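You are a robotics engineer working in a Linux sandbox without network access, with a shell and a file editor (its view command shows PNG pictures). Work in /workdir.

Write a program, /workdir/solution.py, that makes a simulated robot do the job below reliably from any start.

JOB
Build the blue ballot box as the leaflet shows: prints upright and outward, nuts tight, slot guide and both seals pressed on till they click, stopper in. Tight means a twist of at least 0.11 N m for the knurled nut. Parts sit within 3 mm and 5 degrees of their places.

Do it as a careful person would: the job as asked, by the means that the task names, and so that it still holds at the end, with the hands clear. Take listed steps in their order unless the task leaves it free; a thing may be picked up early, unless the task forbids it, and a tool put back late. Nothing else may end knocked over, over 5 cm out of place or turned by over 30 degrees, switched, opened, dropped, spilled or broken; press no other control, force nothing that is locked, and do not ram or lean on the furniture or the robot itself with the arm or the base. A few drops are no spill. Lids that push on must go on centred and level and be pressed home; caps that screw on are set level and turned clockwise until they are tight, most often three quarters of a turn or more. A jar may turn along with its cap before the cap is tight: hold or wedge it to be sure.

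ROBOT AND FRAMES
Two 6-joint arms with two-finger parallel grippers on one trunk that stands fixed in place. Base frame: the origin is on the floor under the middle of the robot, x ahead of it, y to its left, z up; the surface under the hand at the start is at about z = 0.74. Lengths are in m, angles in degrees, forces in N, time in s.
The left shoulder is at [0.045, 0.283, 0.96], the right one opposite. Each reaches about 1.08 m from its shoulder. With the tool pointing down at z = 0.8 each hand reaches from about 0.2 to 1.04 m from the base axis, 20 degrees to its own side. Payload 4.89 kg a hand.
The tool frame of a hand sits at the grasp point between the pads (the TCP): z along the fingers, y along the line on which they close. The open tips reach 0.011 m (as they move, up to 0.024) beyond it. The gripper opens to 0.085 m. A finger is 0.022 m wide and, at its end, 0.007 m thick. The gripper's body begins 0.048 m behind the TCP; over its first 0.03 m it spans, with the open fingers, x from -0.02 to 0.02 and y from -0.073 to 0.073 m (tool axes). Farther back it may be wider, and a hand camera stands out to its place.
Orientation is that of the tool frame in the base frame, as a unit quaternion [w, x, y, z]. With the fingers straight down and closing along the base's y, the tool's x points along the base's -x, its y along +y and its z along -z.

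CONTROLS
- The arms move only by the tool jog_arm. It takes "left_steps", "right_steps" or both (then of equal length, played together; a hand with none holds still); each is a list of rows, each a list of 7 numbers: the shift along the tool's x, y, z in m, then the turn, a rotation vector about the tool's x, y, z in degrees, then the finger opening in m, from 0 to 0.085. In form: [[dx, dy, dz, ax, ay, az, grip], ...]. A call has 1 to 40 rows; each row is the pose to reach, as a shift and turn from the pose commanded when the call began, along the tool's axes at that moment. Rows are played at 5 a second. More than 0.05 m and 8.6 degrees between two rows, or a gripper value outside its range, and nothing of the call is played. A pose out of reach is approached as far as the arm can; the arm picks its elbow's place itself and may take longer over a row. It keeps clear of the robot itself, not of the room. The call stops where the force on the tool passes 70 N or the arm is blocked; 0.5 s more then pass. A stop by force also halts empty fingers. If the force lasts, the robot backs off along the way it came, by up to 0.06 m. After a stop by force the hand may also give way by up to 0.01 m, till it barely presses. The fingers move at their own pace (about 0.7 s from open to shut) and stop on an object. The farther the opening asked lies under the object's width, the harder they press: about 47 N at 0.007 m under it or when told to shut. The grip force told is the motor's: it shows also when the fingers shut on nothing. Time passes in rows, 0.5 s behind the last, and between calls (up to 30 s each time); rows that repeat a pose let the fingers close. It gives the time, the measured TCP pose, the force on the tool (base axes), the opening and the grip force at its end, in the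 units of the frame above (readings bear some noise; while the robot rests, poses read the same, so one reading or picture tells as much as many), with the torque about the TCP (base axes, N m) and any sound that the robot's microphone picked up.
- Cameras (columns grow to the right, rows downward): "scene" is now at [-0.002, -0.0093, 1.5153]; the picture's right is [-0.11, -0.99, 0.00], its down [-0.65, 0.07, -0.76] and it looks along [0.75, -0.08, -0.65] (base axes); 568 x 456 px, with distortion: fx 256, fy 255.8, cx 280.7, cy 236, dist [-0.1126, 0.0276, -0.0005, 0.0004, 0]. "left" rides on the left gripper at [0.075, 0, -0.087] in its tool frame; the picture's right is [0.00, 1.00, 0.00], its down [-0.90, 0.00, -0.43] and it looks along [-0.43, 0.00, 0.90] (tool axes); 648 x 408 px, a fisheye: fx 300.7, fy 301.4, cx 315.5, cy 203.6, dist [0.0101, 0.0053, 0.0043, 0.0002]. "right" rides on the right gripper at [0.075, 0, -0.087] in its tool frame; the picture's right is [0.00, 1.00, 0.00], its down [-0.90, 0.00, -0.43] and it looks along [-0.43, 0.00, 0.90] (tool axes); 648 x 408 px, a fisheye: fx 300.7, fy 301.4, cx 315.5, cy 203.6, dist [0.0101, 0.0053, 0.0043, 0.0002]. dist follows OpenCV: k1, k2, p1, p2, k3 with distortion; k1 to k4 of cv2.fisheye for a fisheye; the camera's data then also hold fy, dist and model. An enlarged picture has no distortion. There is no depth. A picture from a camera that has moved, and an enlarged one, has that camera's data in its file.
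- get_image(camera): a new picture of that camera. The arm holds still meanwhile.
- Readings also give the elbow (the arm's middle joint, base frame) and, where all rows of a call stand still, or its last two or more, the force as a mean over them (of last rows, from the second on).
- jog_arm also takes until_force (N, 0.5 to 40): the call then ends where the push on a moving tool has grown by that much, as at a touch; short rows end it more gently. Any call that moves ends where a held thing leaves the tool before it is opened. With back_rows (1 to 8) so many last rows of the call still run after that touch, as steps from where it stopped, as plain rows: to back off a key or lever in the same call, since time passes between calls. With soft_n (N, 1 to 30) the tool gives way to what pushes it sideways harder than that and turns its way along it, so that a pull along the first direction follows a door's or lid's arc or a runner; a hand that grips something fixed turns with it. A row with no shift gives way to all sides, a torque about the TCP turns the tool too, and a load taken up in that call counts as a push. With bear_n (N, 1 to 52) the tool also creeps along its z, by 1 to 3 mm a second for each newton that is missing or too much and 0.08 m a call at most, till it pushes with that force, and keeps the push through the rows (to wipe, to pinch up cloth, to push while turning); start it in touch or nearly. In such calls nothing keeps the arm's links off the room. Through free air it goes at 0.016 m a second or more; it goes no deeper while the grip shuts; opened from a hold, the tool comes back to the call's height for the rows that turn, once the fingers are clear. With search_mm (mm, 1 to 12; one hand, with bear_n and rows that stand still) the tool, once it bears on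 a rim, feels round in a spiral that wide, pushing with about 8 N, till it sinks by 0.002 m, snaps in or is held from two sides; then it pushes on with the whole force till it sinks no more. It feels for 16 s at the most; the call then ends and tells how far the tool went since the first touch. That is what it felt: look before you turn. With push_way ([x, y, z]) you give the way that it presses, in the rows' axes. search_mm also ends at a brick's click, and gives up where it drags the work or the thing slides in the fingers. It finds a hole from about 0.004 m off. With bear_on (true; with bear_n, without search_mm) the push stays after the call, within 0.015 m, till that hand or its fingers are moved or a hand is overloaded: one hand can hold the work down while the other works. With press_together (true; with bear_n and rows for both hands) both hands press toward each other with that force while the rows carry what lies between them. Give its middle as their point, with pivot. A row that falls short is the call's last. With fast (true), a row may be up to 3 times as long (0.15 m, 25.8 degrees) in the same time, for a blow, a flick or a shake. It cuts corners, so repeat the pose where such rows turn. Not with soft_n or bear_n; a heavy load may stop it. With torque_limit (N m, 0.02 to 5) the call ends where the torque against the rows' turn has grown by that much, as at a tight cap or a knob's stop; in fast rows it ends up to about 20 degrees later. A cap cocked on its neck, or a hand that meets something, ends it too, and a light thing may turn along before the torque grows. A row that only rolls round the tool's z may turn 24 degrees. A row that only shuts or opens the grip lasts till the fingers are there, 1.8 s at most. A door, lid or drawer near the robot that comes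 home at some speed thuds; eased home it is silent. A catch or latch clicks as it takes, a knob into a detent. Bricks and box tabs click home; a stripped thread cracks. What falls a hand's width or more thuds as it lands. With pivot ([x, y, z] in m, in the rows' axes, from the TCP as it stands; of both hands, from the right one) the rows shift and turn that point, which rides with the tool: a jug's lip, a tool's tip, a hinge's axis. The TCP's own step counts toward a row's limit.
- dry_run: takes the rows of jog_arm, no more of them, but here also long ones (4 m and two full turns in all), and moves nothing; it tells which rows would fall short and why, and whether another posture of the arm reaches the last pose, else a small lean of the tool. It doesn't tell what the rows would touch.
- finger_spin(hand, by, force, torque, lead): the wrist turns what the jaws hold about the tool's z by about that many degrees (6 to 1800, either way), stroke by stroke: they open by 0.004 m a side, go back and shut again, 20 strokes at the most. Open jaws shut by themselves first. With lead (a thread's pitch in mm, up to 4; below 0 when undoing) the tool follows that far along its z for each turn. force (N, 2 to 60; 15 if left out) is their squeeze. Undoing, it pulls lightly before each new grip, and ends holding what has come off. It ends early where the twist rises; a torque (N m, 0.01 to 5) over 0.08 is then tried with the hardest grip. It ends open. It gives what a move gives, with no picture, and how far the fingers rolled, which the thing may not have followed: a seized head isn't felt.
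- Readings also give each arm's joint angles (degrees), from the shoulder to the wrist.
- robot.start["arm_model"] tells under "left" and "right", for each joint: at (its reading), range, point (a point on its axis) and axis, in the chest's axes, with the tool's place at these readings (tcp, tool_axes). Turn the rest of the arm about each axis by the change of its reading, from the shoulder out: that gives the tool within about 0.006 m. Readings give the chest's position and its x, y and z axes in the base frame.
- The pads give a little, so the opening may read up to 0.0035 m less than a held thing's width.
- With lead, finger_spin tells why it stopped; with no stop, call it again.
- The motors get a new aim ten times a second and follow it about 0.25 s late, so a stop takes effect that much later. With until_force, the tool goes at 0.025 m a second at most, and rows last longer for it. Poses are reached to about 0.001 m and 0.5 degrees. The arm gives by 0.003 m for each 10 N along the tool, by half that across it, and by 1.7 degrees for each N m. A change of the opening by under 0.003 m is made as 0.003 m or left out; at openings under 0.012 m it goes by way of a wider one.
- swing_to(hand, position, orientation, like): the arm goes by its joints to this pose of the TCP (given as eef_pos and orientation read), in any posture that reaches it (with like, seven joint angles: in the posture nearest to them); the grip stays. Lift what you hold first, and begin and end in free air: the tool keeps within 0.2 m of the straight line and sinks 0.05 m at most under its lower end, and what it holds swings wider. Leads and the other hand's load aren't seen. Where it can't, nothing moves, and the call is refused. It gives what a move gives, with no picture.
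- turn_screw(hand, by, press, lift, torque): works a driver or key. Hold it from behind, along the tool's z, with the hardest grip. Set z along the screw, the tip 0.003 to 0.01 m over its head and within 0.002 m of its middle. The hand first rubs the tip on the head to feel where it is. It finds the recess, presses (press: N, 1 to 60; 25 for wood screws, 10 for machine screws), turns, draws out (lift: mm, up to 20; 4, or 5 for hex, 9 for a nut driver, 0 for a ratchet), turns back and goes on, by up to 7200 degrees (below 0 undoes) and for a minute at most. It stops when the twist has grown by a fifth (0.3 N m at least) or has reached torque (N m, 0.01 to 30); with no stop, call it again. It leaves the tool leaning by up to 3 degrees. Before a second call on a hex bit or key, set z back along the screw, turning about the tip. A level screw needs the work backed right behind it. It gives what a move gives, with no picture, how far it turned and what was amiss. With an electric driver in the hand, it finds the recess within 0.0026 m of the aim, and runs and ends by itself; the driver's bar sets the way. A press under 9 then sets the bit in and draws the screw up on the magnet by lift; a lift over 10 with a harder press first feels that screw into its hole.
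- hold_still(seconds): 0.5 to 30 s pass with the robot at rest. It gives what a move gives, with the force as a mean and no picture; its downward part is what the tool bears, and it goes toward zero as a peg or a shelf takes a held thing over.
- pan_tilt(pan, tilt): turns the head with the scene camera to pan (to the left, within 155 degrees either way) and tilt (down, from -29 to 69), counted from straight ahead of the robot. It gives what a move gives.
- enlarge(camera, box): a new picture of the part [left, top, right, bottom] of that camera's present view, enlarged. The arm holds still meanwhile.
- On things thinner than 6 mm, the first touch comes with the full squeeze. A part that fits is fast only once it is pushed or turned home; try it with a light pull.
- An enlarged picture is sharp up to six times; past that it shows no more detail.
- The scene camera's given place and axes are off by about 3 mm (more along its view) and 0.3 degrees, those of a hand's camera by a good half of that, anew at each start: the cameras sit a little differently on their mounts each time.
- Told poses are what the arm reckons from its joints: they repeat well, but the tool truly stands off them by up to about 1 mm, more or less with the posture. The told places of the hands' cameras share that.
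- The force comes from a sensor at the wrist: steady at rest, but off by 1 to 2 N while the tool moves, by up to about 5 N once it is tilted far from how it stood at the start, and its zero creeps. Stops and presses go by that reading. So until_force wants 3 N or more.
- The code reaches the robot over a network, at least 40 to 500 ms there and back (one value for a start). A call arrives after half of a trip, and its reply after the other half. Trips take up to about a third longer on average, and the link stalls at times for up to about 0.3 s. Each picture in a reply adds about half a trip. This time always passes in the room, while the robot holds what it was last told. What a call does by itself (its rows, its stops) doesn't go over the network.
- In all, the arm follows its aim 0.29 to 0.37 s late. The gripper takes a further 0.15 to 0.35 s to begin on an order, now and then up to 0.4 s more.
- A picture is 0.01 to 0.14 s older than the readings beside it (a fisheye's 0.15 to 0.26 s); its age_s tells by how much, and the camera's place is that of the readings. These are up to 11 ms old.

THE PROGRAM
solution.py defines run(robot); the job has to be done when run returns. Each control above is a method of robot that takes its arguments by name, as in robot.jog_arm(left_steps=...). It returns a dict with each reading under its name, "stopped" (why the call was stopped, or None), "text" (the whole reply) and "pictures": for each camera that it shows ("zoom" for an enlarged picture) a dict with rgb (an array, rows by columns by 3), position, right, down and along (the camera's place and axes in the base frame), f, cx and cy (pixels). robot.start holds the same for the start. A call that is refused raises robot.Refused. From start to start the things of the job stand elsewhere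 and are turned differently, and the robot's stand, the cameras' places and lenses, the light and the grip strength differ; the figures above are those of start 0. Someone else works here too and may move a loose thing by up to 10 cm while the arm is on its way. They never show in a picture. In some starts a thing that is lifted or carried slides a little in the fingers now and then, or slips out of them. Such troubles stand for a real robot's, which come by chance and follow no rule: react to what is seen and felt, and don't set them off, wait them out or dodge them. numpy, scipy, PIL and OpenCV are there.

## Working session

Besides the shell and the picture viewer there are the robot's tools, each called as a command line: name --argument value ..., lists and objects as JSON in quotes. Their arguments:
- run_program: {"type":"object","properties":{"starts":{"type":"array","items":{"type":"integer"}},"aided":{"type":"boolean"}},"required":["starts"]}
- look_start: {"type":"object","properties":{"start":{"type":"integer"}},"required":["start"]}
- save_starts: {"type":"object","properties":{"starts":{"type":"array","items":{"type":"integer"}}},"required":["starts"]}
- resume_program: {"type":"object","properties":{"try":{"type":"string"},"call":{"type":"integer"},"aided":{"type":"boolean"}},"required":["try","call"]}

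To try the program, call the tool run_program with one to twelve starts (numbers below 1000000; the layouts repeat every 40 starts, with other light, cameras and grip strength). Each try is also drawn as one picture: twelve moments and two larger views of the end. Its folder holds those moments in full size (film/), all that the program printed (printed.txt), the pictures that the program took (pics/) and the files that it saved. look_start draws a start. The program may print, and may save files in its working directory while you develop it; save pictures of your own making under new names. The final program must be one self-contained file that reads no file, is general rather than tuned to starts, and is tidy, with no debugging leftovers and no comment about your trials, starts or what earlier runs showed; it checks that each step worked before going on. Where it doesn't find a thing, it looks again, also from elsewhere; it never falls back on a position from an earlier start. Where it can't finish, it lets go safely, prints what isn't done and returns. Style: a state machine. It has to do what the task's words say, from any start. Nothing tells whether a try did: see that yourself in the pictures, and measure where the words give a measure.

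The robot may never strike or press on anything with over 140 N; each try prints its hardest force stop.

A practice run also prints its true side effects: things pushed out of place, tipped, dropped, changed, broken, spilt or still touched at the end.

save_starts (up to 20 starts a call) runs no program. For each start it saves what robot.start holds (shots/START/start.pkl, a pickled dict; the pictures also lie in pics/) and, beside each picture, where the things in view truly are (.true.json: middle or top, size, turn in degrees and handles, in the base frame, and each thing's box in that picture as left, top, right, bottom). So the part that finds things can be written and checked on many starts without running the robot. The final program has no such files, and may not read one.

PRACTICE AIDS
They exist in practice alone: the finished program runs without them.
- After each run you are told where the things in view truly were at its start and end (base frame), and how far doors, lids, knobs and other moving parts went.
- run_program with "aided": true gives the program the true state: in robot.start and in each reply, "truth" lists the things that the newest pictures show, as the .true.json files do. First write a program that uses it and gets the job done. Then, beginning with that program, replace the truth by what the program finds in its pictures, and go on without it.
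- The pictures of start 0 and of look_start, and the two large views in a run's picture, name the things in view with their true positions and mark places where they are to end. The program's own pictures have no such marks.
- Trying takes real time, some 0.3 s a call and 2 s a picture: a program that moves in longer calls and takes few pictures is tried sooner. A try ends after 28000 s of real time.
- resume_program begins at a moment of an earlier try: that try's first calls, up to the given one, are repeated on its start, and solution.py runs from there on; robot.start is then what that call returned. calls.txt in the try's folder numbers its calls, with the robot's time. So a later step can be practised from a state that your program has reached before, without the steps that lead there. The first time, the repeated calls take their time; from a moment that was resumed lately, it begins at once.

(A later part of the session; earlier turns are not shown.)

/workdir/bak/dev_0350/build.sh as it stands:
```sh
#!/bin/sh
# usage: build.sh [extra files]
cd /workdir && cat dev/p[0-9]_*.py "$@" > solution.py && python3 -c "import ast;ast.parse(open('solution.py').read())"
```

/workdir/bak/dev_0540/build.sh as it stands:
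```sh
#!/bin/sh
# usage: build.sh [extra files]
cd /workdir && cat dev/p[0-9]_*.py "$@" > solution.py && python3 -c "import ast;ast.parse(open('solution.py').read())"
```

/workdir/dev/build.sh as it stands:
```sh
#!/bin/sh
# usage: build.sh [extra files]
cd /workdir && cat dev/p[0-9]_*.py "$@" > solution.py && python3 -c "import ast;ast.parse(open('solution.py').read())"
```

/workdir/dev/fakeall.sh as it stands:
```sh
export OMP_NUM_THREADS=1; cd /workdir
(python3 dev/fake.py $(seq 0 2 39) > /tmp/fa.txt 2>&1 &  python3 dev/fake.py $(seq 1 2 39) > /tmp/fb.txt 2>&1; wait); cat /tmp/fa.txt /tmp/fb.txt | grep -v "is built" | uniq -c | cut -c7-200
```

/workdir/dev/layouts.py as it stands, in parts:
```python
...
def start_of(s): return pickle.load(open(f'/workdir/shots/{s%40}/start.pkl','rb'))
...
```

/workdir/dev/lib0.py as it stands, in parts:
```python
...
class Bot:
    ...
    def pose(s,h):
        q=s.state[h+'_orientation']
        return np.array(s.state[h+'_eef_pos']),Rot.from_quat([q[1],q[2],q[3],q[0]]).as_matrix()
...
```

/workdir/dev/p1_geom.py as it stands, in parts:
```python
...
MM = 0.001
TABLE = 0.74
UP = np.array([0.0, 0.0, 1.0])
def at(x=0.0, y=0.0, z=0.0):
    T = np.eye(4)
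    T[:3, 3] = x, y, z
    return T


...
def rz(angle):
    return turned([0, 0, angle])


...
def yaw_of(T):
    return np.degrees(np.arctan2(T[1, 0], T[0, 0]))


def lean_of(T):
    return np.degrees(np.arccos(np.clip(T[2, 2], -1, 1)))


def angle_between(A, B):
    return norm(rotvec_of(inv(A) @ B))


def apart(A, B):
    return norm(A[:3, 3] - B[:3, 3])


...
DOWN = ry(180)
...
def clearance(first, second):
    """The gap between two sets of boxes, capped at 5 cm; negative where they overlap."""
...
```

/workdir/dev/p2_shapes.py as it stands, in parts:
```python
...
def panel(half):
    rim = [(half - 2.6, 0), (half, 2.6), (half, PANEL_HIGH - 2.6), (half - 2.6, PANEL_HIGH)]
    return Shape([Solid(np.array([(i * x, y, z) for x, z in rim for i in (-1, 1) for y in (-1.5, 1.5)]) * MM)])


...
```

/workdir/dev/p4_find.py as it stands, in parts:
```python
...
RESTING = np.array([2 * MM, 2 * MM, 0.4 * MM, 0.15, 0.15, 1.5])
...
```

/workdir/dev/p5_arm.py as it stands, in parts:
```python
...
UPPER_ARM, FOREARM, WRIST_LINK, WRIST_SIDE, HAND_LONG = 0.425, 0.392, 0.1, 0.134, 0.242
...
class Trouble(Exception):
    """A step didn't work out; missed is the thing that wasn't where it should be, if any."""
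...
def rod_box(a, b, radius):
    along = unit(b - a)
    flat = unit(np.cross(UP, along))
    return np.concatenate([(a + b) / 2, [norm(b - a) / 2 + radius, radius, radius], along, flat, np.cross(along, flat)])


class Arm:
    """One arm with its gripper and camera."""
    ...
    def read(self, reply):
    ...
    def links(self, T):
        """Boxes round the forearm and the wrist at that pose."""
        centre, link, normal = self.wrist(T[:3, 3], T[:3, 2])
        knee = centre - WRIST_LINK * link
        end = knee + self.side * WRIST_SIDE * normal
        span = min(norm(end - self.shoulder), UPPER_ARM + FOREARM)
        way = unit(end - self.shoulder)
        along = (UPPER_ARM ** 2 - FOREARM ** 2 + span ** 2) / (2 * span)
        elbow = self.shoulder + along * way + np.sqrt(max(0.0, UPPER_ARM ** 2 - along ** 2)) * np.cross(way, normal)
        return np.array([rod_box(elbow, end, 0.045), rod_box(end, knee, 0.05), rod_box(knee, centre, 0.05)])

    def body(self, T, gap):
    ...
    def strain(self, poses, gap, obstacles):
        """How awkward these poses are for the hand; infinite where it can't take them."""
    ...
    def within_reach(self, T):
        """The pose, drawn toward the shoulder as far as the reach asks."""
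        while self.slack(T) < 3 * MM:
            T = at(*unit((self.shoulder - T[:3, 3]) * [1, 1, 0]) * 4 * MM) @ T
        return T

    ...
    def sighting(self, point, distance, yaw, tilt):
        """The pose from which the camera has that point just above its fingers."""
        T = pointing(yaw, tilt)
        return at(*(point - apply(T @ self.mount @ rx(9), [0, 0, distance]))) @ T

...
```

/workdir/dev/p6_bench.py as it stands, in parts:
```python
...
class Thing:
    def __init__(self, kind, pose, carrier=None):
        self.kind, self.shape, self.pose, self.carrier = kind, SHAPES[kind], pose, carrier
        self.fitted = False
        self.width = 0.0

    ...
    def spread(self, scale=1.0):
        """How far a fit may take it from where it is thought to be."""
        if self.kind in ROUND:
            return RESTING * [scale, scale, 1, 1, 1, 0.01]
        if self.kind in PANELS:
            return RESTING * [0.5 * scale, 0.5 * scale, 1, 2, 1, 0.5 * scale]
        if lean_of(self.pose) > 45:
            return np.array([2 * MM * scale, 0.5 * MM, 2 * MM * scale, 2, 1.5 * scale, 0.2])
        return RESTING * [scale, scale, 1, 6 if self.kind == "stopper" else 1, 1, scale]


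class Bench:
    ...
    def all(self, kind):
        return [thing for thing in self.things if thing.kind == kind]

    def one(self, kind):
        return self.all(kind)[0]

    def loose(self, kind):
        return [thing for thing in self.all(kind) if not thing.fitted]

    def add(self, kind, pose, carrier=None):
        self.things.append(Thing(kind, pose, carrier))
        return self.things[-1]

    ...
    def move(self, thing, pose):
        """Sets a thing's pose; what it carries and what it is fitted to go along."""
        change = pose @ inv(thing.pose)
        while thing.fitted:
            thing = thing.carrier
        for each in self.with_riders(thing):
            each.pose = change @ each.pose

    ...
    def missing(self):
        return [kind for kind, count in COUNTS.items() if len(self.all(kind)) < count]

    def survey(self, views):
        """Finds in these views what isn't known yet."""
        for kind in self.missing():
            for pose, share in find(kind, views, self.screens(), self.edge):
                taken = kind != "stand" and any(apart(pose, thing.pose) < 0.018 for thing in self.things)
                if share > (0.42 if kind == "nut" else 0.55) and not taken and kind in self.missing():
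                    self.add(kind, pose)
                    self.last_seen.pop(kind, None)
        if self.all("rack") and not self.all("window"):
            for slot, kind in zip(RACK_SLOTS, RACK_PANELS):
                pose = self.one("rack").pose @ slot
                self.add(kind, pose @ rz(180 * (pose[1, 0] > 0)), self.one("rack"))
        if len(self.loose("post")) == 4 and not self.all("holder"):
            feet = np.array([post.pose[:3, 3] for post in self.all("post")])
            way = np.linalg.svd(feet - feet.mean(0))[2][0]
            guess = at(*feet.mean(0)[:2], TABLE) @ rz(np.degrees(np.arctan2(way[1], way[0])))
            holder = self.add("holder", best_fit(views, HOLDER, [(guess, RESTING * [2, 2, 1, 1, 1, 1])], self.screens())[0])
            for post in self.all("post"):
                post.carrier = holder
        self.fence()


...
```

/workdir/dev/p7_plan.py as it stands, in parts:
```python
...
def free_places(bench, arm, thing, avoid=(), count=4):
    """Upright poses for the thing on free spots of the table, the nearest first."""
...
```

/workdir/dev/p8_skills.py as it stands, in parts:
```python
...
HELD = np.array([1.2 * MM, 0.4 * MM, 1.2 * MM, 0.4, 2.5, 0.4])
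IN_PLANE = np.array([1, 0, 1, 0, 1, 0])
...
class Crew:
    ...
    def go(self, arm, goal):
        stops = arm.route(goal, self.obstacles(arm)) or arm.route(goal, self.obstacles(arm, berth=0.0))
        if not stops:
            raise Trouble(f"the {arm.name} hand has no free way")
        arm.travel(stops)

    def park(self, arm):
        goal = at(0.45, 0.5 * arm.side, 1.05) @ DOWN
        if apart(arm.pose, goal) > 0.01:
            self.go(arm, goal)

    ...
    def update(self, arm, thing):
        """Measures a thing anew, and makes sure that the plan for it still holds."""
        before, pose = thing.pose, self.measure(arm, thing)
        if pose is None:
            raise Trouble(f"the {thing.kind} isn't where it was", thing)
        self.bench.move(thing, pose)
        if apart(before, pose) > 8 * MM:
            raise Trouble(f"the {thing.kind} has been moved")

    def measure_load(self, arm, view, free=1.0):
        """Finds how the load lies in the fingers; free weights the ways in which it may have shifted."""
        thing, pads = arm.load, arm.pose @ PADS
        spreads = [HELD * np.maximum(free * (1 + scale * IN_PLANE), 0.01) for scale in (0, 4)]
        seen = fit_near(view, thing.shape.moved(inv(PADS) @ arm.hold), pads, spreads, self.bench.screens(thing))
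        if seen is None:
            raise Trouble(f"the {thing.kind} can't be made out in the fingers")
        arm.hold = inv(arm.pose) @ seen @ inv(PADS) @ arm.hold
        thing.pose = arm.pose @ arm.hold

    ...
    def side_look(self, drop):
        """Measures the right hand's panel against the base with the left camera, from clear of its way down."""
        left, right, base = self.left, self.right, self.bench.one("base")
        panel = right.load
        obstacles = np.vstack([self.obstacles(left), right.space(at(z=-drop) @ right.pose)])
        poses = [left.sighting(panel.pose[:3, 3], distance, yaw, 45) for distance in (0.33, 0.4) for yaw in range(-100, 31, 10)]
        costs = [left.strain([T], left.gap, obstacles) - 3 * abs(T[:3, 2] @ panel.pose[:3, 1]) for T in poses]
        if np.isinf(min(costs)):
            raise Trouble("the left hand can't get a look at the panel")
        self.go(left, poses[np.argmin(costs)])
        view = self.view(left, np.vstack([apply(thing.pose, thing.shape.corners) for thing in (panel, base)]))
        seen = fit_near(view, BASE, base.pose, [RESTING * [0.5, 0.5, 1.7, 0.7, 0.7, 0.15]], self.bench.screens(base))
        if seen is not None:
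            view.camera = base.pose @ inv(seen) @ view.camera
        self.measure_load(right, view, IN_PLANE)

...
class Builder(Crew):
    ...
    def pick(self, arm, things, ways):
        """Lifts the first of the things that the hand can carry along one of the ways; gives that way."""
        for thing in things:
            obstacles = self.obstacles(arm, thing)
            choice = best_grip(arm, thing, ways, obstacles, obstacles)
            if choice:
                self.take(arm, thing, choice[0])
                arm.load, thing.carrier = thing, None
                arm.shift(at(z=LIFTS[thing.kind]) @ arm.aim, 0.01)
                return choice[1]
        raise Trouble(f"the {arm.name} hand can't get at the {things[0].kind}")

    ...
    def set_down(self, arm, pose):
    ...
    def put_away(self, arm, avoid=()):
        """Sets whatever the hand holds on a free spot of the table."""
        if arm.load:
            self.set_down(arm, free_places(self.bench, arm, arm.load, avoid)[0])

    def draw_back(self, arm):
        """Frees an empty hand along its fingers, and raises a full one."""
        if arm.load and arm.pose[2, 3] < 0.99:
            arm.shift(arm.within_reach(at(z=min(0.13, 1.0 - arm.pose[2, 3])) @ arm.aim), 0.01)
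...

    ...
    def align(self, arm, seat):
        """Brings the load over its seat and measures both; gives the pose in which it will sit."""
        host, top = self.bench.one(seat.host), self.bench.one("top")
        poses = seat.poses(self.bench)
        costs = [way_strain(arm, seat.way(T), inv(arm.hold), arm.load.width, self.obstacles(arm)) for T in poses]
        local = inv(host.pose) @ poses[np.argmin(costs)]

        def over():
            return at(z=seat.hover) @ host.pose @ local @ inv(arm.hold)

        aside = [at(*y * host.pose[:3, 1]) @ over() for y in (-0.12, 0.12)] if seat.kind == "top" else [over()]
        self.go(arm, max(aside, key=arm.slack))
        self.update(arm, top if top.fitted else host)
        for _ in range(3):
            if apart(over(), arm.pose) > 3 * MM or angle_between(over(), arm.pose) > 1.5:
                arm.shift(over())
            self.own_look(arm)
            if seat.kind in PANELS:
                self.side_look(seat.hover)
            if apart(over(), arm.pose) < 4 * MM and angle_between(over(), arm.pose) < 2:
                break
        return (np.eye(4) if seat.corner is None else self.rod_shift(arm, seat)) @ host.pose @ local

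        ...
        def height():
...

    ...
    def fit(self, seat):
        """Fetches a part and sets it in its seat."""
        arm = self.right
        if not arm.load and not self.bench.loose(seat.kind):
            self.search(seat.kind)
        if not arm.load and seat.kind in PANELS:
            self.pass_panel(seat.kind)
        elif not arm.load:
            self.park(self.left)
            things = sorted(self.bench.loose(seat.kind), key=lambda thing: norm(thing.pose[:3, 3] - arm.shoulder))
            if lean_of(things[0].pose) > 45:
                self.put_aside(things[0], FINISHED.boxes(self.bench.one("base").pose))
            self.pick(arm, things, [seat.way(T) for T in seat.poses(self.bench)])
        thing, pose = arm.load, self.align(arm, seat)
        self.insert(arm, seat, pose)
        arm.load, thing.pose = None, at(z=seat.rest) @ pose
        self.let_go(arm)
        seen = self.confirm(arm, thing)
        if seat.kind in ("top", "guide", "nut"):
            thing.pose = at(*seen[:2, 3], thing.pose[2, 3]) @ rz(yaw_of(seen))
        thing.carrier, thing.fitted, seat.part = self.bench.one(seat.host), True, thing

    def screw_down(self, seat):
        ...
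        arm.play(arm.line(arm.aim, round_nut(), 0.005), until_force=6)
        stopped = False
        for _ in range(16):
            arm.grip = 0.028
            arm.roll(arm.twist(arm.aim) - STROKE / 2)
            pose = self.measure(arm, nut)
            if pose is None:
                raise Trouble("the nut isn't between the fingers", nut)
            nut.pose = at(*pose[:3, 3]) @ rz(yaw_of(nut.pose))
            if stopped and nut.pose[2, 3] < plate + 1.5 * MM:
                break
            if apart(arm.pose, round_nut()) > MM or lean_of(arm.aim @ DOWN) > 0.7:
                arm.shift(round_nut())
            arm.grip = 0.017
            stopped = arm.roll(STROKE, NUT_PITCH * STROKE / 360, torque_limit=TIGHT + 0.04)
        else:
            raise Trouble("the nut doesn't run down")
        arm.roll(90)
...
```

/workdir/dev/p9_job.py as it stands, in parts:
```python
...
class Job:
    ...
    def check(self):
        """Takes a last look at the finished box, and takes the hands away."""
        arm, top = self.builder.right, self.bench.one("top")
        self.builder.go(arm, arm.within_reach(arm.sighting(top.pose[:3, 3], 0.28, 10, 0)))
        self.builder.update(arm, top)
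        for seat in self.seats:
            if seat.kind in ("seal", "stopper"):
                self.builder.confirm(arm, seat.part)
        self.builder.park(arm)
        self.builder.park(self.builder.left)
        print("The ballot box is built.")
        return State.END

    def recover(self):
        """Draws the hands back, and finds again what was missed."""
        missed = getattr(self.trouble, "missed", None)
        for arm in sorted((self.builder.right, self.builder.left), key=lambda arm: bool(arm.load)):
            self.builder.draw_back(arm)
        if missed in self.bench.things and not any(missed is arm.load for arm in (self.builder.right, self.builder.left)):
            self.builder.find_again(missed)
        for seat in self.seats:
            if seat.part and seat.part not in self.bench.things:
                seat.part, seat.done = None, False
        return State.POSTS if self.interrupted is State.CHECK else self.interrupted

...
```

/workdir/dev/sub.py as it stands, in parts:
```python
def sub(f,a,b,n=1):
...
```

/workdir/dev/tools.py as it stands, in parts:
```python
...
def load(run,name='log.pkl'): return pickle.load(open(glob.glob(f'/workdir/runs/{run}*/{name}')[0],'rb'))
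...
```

View /tmp/m.png

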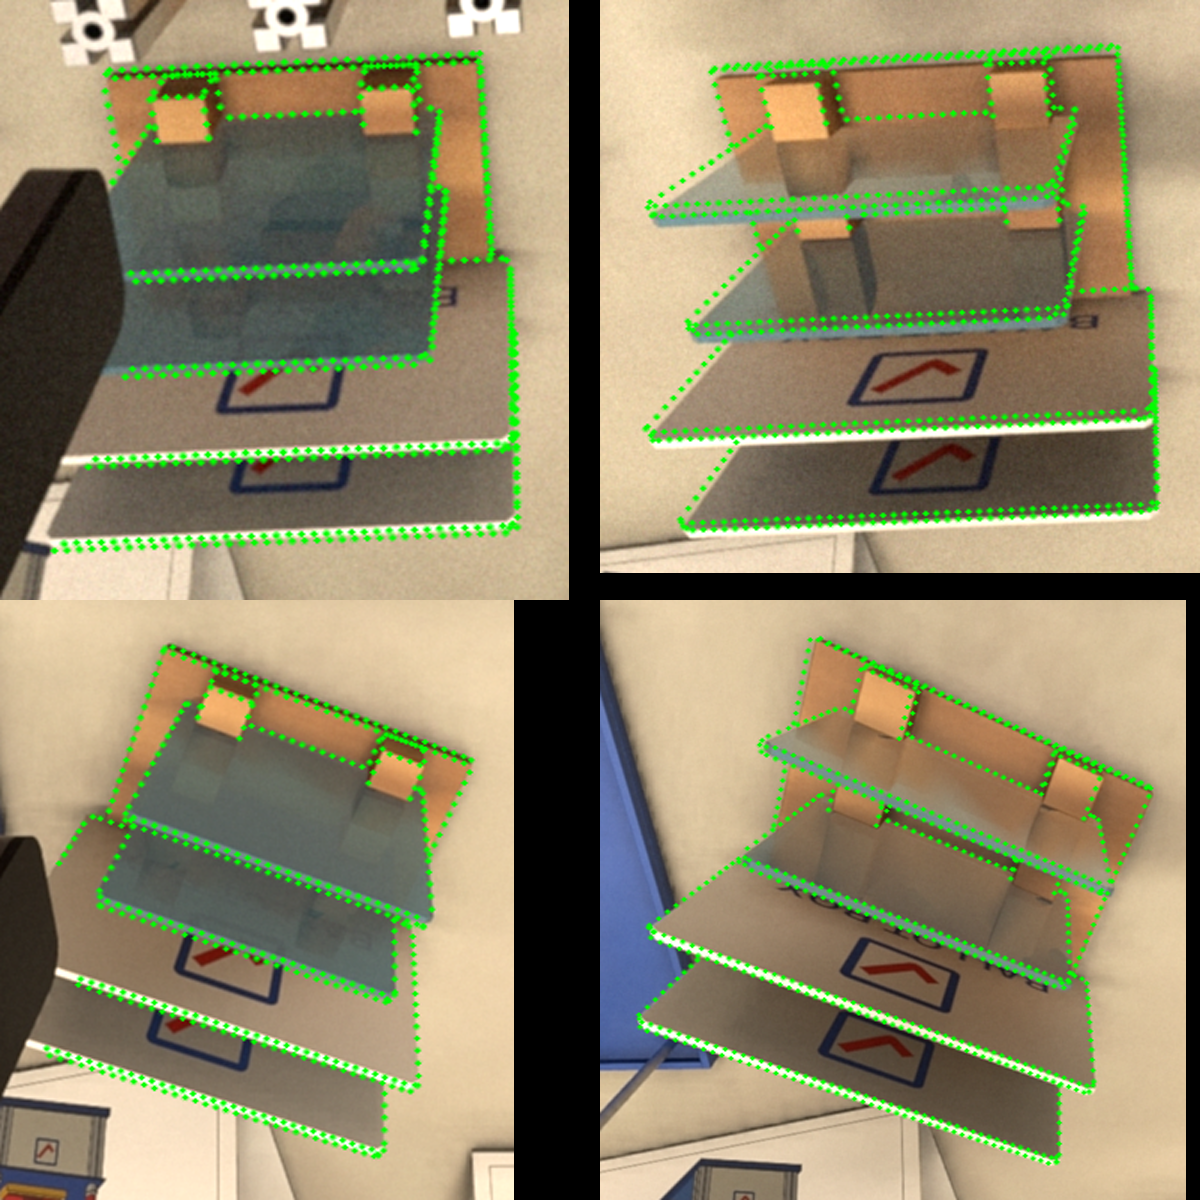

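```bash
cd /workdir; export OMP_NUM_THREADS=1; cat > /tmp/a.py <<'E'
exec(open('/workdir/dev/sub.py').read())
sub('p1_geom.py','''def angle_between(A, B):''','''def levelled(T, z):
    """The pose set upright at that height."""
    return at(*T[:2, 3], z) @ rz(yaw_of(T))


def angle_between(A, B):''')
sub('p5_arm.py','''        """Boxes round the forearm and the wrist at that pose."""''','''        """Boxes round the upper arm, the forearm and the wrist at that pose."""''')
sub('p5_arm.py','''        end = knee + self.side * WRIST_SIDE * normal
''','''        inward = -self.side * WRIST_SIDE * normal
        end = knee - inward
''')
sub('p5_arm.py','''        return np.array([rod_box(elbow, end, 0.045), rod_box(end, knee, 0.05), rod_box(knee, centre, 0.05)])
''','''        return np.array([rod_box(self.shoulder + inward, elbow + inward, 0.055), rod_box(elbow, end, 0.045),
                         rod_box(end, knee, 0.05), rod_box(knee, centre, 0.05)])
''')
sub('p6_bench.py','''        return RESTING * [scale, scale, 1, 6 if self.kind == "stopper" else 1, 1, scale]
''','''        return RESTING * ([scale, scale, 3, 6, 12, scale] if self.kind == "stopper" else [scale, scale, 1, 1, 1, scale])
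''')
sub('p6_bench.py','''                if share > (0.42 if kind == "nut" else 0.55) and not taken and kind in self.missing():
                    self.add(kind, pose)
''','''                if share > (0.42 if kind in ("nut", "rack") else 0.52) and not taken and kind in self.missing():
                    self.add(kind, levelled(pose, TABLE) if kind in ("base", "top", "rack") else pose)
''')
sub('p6_bench.py','''        if self.all("rack") and not self.all("window"):
''','''        for stopper in self.loose("stopper"):
            seated = any(apart(stand.pose, stopper.pose) < 0.012 for stand in self.all("stand"))
            if lean_of(stopper.pose) < 2:
                stopper.pose = levelled(stopper.pose, TABLE + 7 * MM * seated)
        if self.all("rack") and not self.all("window"):
''')
sub('p8_skills.py','''        self.bench.move(thing, pose)
        if apart(before, pose) > 8 * MM:
            raise Trouble(f"the {thing.kind} has been moved")
''','''        self.bench.move(thing, levelled(pose, before[2, 3]) if thing.kind in ("base", "top", "rack") else pose)
        if apart(before, pose) > 8 * MM:
            raise Trouble(f"the {thing.kind} has been moved")

    def look_over(self, thing):
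        """Measures the base or the plate on it from above, with the right hand empty."""
        arm = self.right
        self.go(arm, arm.within_reach(arm.sighting(thing.pose[:3, 3] * [1, 1, 0] + UP * (TABLE + 0.12), 0.26, 10, 0)))
        self.update(arm, thing)
''')
sub('p8_skills.py','''        spreads = [HELD * np.maximum(free * (1 + scale * IN_PLANE), 0.01) for scale in (0, 4)]
''','''        slip = IN_PLANE + [0, 0, 0, 2 * (thing.kind == "top"), 0, 0]
        spreads = [HELD * np.maximum(free * (1 + scale * slip), 0.01) for scale in (0, 2, 6)]
''')
sub('p8_skills.py','''        poses = [left.sighting(panel.pose[:3, 3], distance, yaw, 45) for distance in (0.33, 0.4) for yaw in range(-100, 31, 10)]
        costs = [left.strain([T], left.gap, obstacles) - 3 * abs(T[:3, 2] @ panel.pose[:3, 1]) for T in poses]
''','''        poses = [left.sighting(panel.pose[:3, 3], distance, yaw, 45) for distance in (0.33, 0.4) for yaw in range(-110, 1, 10)]
        costs = [left.strain([T], left.gap, obstacles) - 30 * clearance(left.links(T), obstacles)
                 - 3 * abs(T[:3, 2] @ panel.pose[:3, 1]) for T in poses]
''')
sub('p8_skills.py','''        aside = [at(*y * host.pose[:3, 1]) @ over() for y in (-0.12, 0.12)] if seat.kind == "top" else [over()]
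        self.go(arm, max(aside, key=arm.slack))
        self.update(arm, top if top.fitted else host)
''','''        self.go(arm, over())
        if arm.load is not top:
            self.update(arm, top if top.fitted else host)
''')
sub('p8_skills.py','''            self.park(self.left)
            things = sorted''','''            self.park(self.left)
            if seat.kind == "top":
                self.look_over(self.bench.one("base"))
            things = sorted''')
sub('p8_skills.py','''            thing.pose = at(*seen[:2, 3], thing.pose[2, 3]) @ rz(yaw_of(seen))
''','''            thing.pose = levelled(seen, thing.pose[2, 3])
''')
sub('p8_skills.py','''            nut.pose = at(*pose[:3, 3]) @ rz(yaw_of(nut.pose))
''','''            nut.pose = levelled(pose, pose[2, 3])
''')
sub('p9_job.py','''        arm, top = self.builder.right, self.bench.one("top")
        self.builder.go(arm, arm.within_reach(arm.sighting(top.pose[:3, 3], 0.28, 10, 0)))
        self.builder.update(arm, top)
''','''        arm = self.builder.right
        self.builder.look_over(self.bench.one("top"))
''')
sub('p9_job.py','''        for arm in sorted((self.builder.right, self.builder.left), key=lambda arm: bool(arm.load)):
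            self.builder.draw_back(arm)
        if missed in self.bench.things and not any(missed is arm.load for arm in (self.builder.right, self.builder.left)):
''','''        right, left = self.builder.right, self.builder.left
        for arm in sorted((left, right), key=lambda arm: bool(arm.load)):
            self.builder.draw_back(arm)
            if arm is left and not left.load:
                self.builder.park(left)
        if right.load and right.load.kind == "top":
            self.builder.put_away(right)
        if missed in self.bench.things and missed not in (right.load, left.load):
''')
sub('p8_skills.py','''                arm.load, thing.carrier = thing, None
''','''                arm.load, thing.carrier, thing.home = thing, None, thing.pose
''')
sub('p8_skills.py','''        """Sets whatever the hand holds on a free spot of the table."""
        if arm.load:
            self.set_down(arm, free_places(self.bench, arm, arm.load, avoid)[0])
''','''        """Sets whatever the hand holds on a free spot of the table; the plate goes back where it lay."""
        if arm.load:
            self.set_down(arm, arm.load.home if arm.load.kind == "top" else free_places(self.bench, arm, arm.load, avoid)[0])
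''')
sub('p6_bench.py','''        self.fitted = False
''','''        self.home, self.fitted = pose, False
''')
E
python3 /tmp/a.py; cat > /tmp/c.py <<'E'
exec(open('/workdir/dev/lv.py').read())
Rb.start=start_of(7); R=Arm(Rb,'right'); Lf=Arm(Rb,'left')
T=at(0.859,-0.105,0.984)@DOWN
print(R.links(T)[:,:6], 'told elbow (0.409,-0.335,1.187)')
b=R.links(T)[0]; print(b[:3]-b[6:9]*(b[3]-b[4]), b[:3]+b[6:9]*(b[3]-b[4]))
print(Rb.start['right_elbow'], Rb.start['left_elbow'])
for a in (R,Lf):
    for b in a.links(a.pose)[:2]: print(b[:3]-b[6:9]*(b[3]-b[4]), b[:3]+b[6:9]*(b[3]-b[4]))
E
python3 /tmp/c.py; sh dev/fakeall.sh
```

```text
[[ 0.2057 -0.2503  1.0745  0.2675  0.055   0.055 ]
 [ 0.6    -0.2999  1.2075  0.241   0.045   0.045 ]
 [ 0.7759 -0.1921  1.226   0.117   0.05    0.05  ]
 [ 0.8102 -0.1159  1.226   0.1     0.05    0.05  ]] told elbow (0.409,-0.335,1.187)
[ 0.031  -0.2892  0.96  ] [ 0.3804 -0.2115  1.1891]
[0.201, -0.4259, 1.3609] [0.1449, 0.3948, 1.3758]
[ 0.0729 -0.2866  0.96  ] [ 0.2128 -0.3     1.3611]
[ 0.2    -0.4334  1.3611] [ 0.5725 -0.4692  1.2446]
[0.0326 0.2889 0.96  ] [0.1195 0.2706 1.3756]
[0.1469 0.4018 1.3756] [0.5172 0.3242 1.273 ]
1 0 t 1132 calls 347 cpu 6 ASIDE:nut SLIDE:base(-120,-24,0) post20 nut30 seal30
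1 2 t 1100 calls 335 cpu 4 SLIDE:base(-48,0,0) top24
1 4 t 1175 calls 363 cpu 6 ASIDE:nut ASIDE:guide SLIDE:base(-72,-12,0) SLIDE:rack(0,0,5) rack15 seal20
1 6 t 1133 calls 346 cpu 5 guide30 ASIDE:guide SLIDE:base(-24,-24,0) post20
1 8 t 1093 calls 331 cpu 4
1 10 t 1148 calls 354 cpu 5 nut20 ASIDE:nut ASIDE:nut SLIDE:rack(0,0,5) rack15
1 12 t 1086 calls 332 cpu 4
1 14 t 1124 calls 344 cpu 6 nut20 ASIDE:nut SLIDE:base(-12,0,0) nut20 nut30
1 16 t 1096 calls 334 cpu 5 SLIDE:base(-48,0,25) nut20 nut30
1 18 t 1133 calls 352 cpu 6 ASIDE:nut ASIDE:guide SLIDE:base(-60,-36,0)
1 20 t 1113 calls 345 cpu 6 ASIDE:nut SLIDE:base(-60,12,-5) post20
1 22 t 1130 calls 347 cpu 5 ASIDE:nut SLIDE:base(-12,0,0) seal20
1 24 t 1157 calls 359 cpu 32 ASIDE:nut ASIDE:seal SLIDE:base(-60,-84,-45) nut30
1 26 t 1164 calls 360 cpu 10 ASIDE:nut ASIDE:nut SLIDE:base(-132,-12,5) post20 top12 nut20
1 28 t 1094 calls 337 cpu 5 SLIDE:base(-48,-60,-15) nut20 nut20
1 30 t 1118 calls 344 cpu 6 ASIDE:nut SLIDE:base(-72,-36,0) nut20
1 32 t 1114 calls 338 cpu 5 SLIDE:base(-48,-60,0) top12 nut30 seal20
1 34 t 1086 calls 331 cpu 4 nut20
1 36 t 1168 calls 360 cpu 5 ASIDE:nut nut20 ASIDE:nut post20 post30 nut30 stopper30 ASIDE:stopper
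1 38 t 1122 calls 345 cpu 5 SLIDE:base(-36,-36,-15) nut30 stopper45 ASIDE:stopper
1 1 t 1134 calls 347 cpu 7 ASIDE:seal SLIDE:base(-72,-36,0) top12 nut20 nut20 nut20
1 3 t 1109 calls 338 cpu 5 SLIDE:base(-12,-12,5)
1 5 t 1097 calls 335 cpu 5 SLIDE:base(-24,0,-5)
1 7 t 1127 calls 347 cpu 7 ASIDE:guide SLIDE:base(-72,-84,5) nut30 nut20
1 9 t 1129 calls 348 cpu 5 ASIDE:guide SLIDE:base(-24,-36,0) nut30
1 11 t 1109 calls 336 cpu 4 SLIDE:rack(0,0,20) rack15 nut20
1 13 t 1111 calls 341 cpu 5 SLIDE:base(-24,0,15) seal20
1 15 t 1094 calls 334 cpu 4 SLIDE:base(-24,-12,0)
1 17 t 1091 calls 333 cpu 4
1 19 t 1131 calls 346 cpu 5 nut20 ASIDE:nut SLIDE:base(-12,-24,0) post20 nut30
1 21 t 1138 calls 350 cpu 5 SLIDE:base(-36,0,0) guide20 ASIDE:guide post30 seal20
1 23 t 1084 calls 331 cpu 4
1 25 t 1082 calls 330 cpu 4 nut20
1 27 t 1143 calls 352 cpu 7 ASIDE:nut SLIDE:base(-84,-12,5) SLIDE:rack(-7,0,15) rack15 top20 seal30
1 29 t 1167 calls 363 cpu 12 ASIDE:nut ASIDE:guide SLIDE:base(-120,-24,-15) SLIDE:rack(0,0,20) rack15 seal30
1 31 t 1091 calls 335 cpu 6 SLIDE:base(-12,-12,-25) nut30 nut20
1 33 t 1147 calls 351 cpu 7 ASIDE:nut SLIDE:base(-60,-24,0) post20 SLIDE:rack(0,0,5) rack15 printed50 top12 nut20 nut30 nut20
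1 35 t 1154 calls 358 cpu 9 ASIDE:nut guide30 ASIDE:guide SLIDE:base(-72,-36,15)
1 37 t 1142 calls 349 cpu 5 SLIDE:base(-72,-36,0) SLIDE:rack(0,0,5) rack15 seal20
1 39 t 1121 calls 346 cpu 5 SLIDE:base(-120,0,-5) post20 SLIDE:rack(-7,0,15) rack15
```

```bash
cd /workdir; dev/build.sh dev/debug.py
```

```text
(no output)
```

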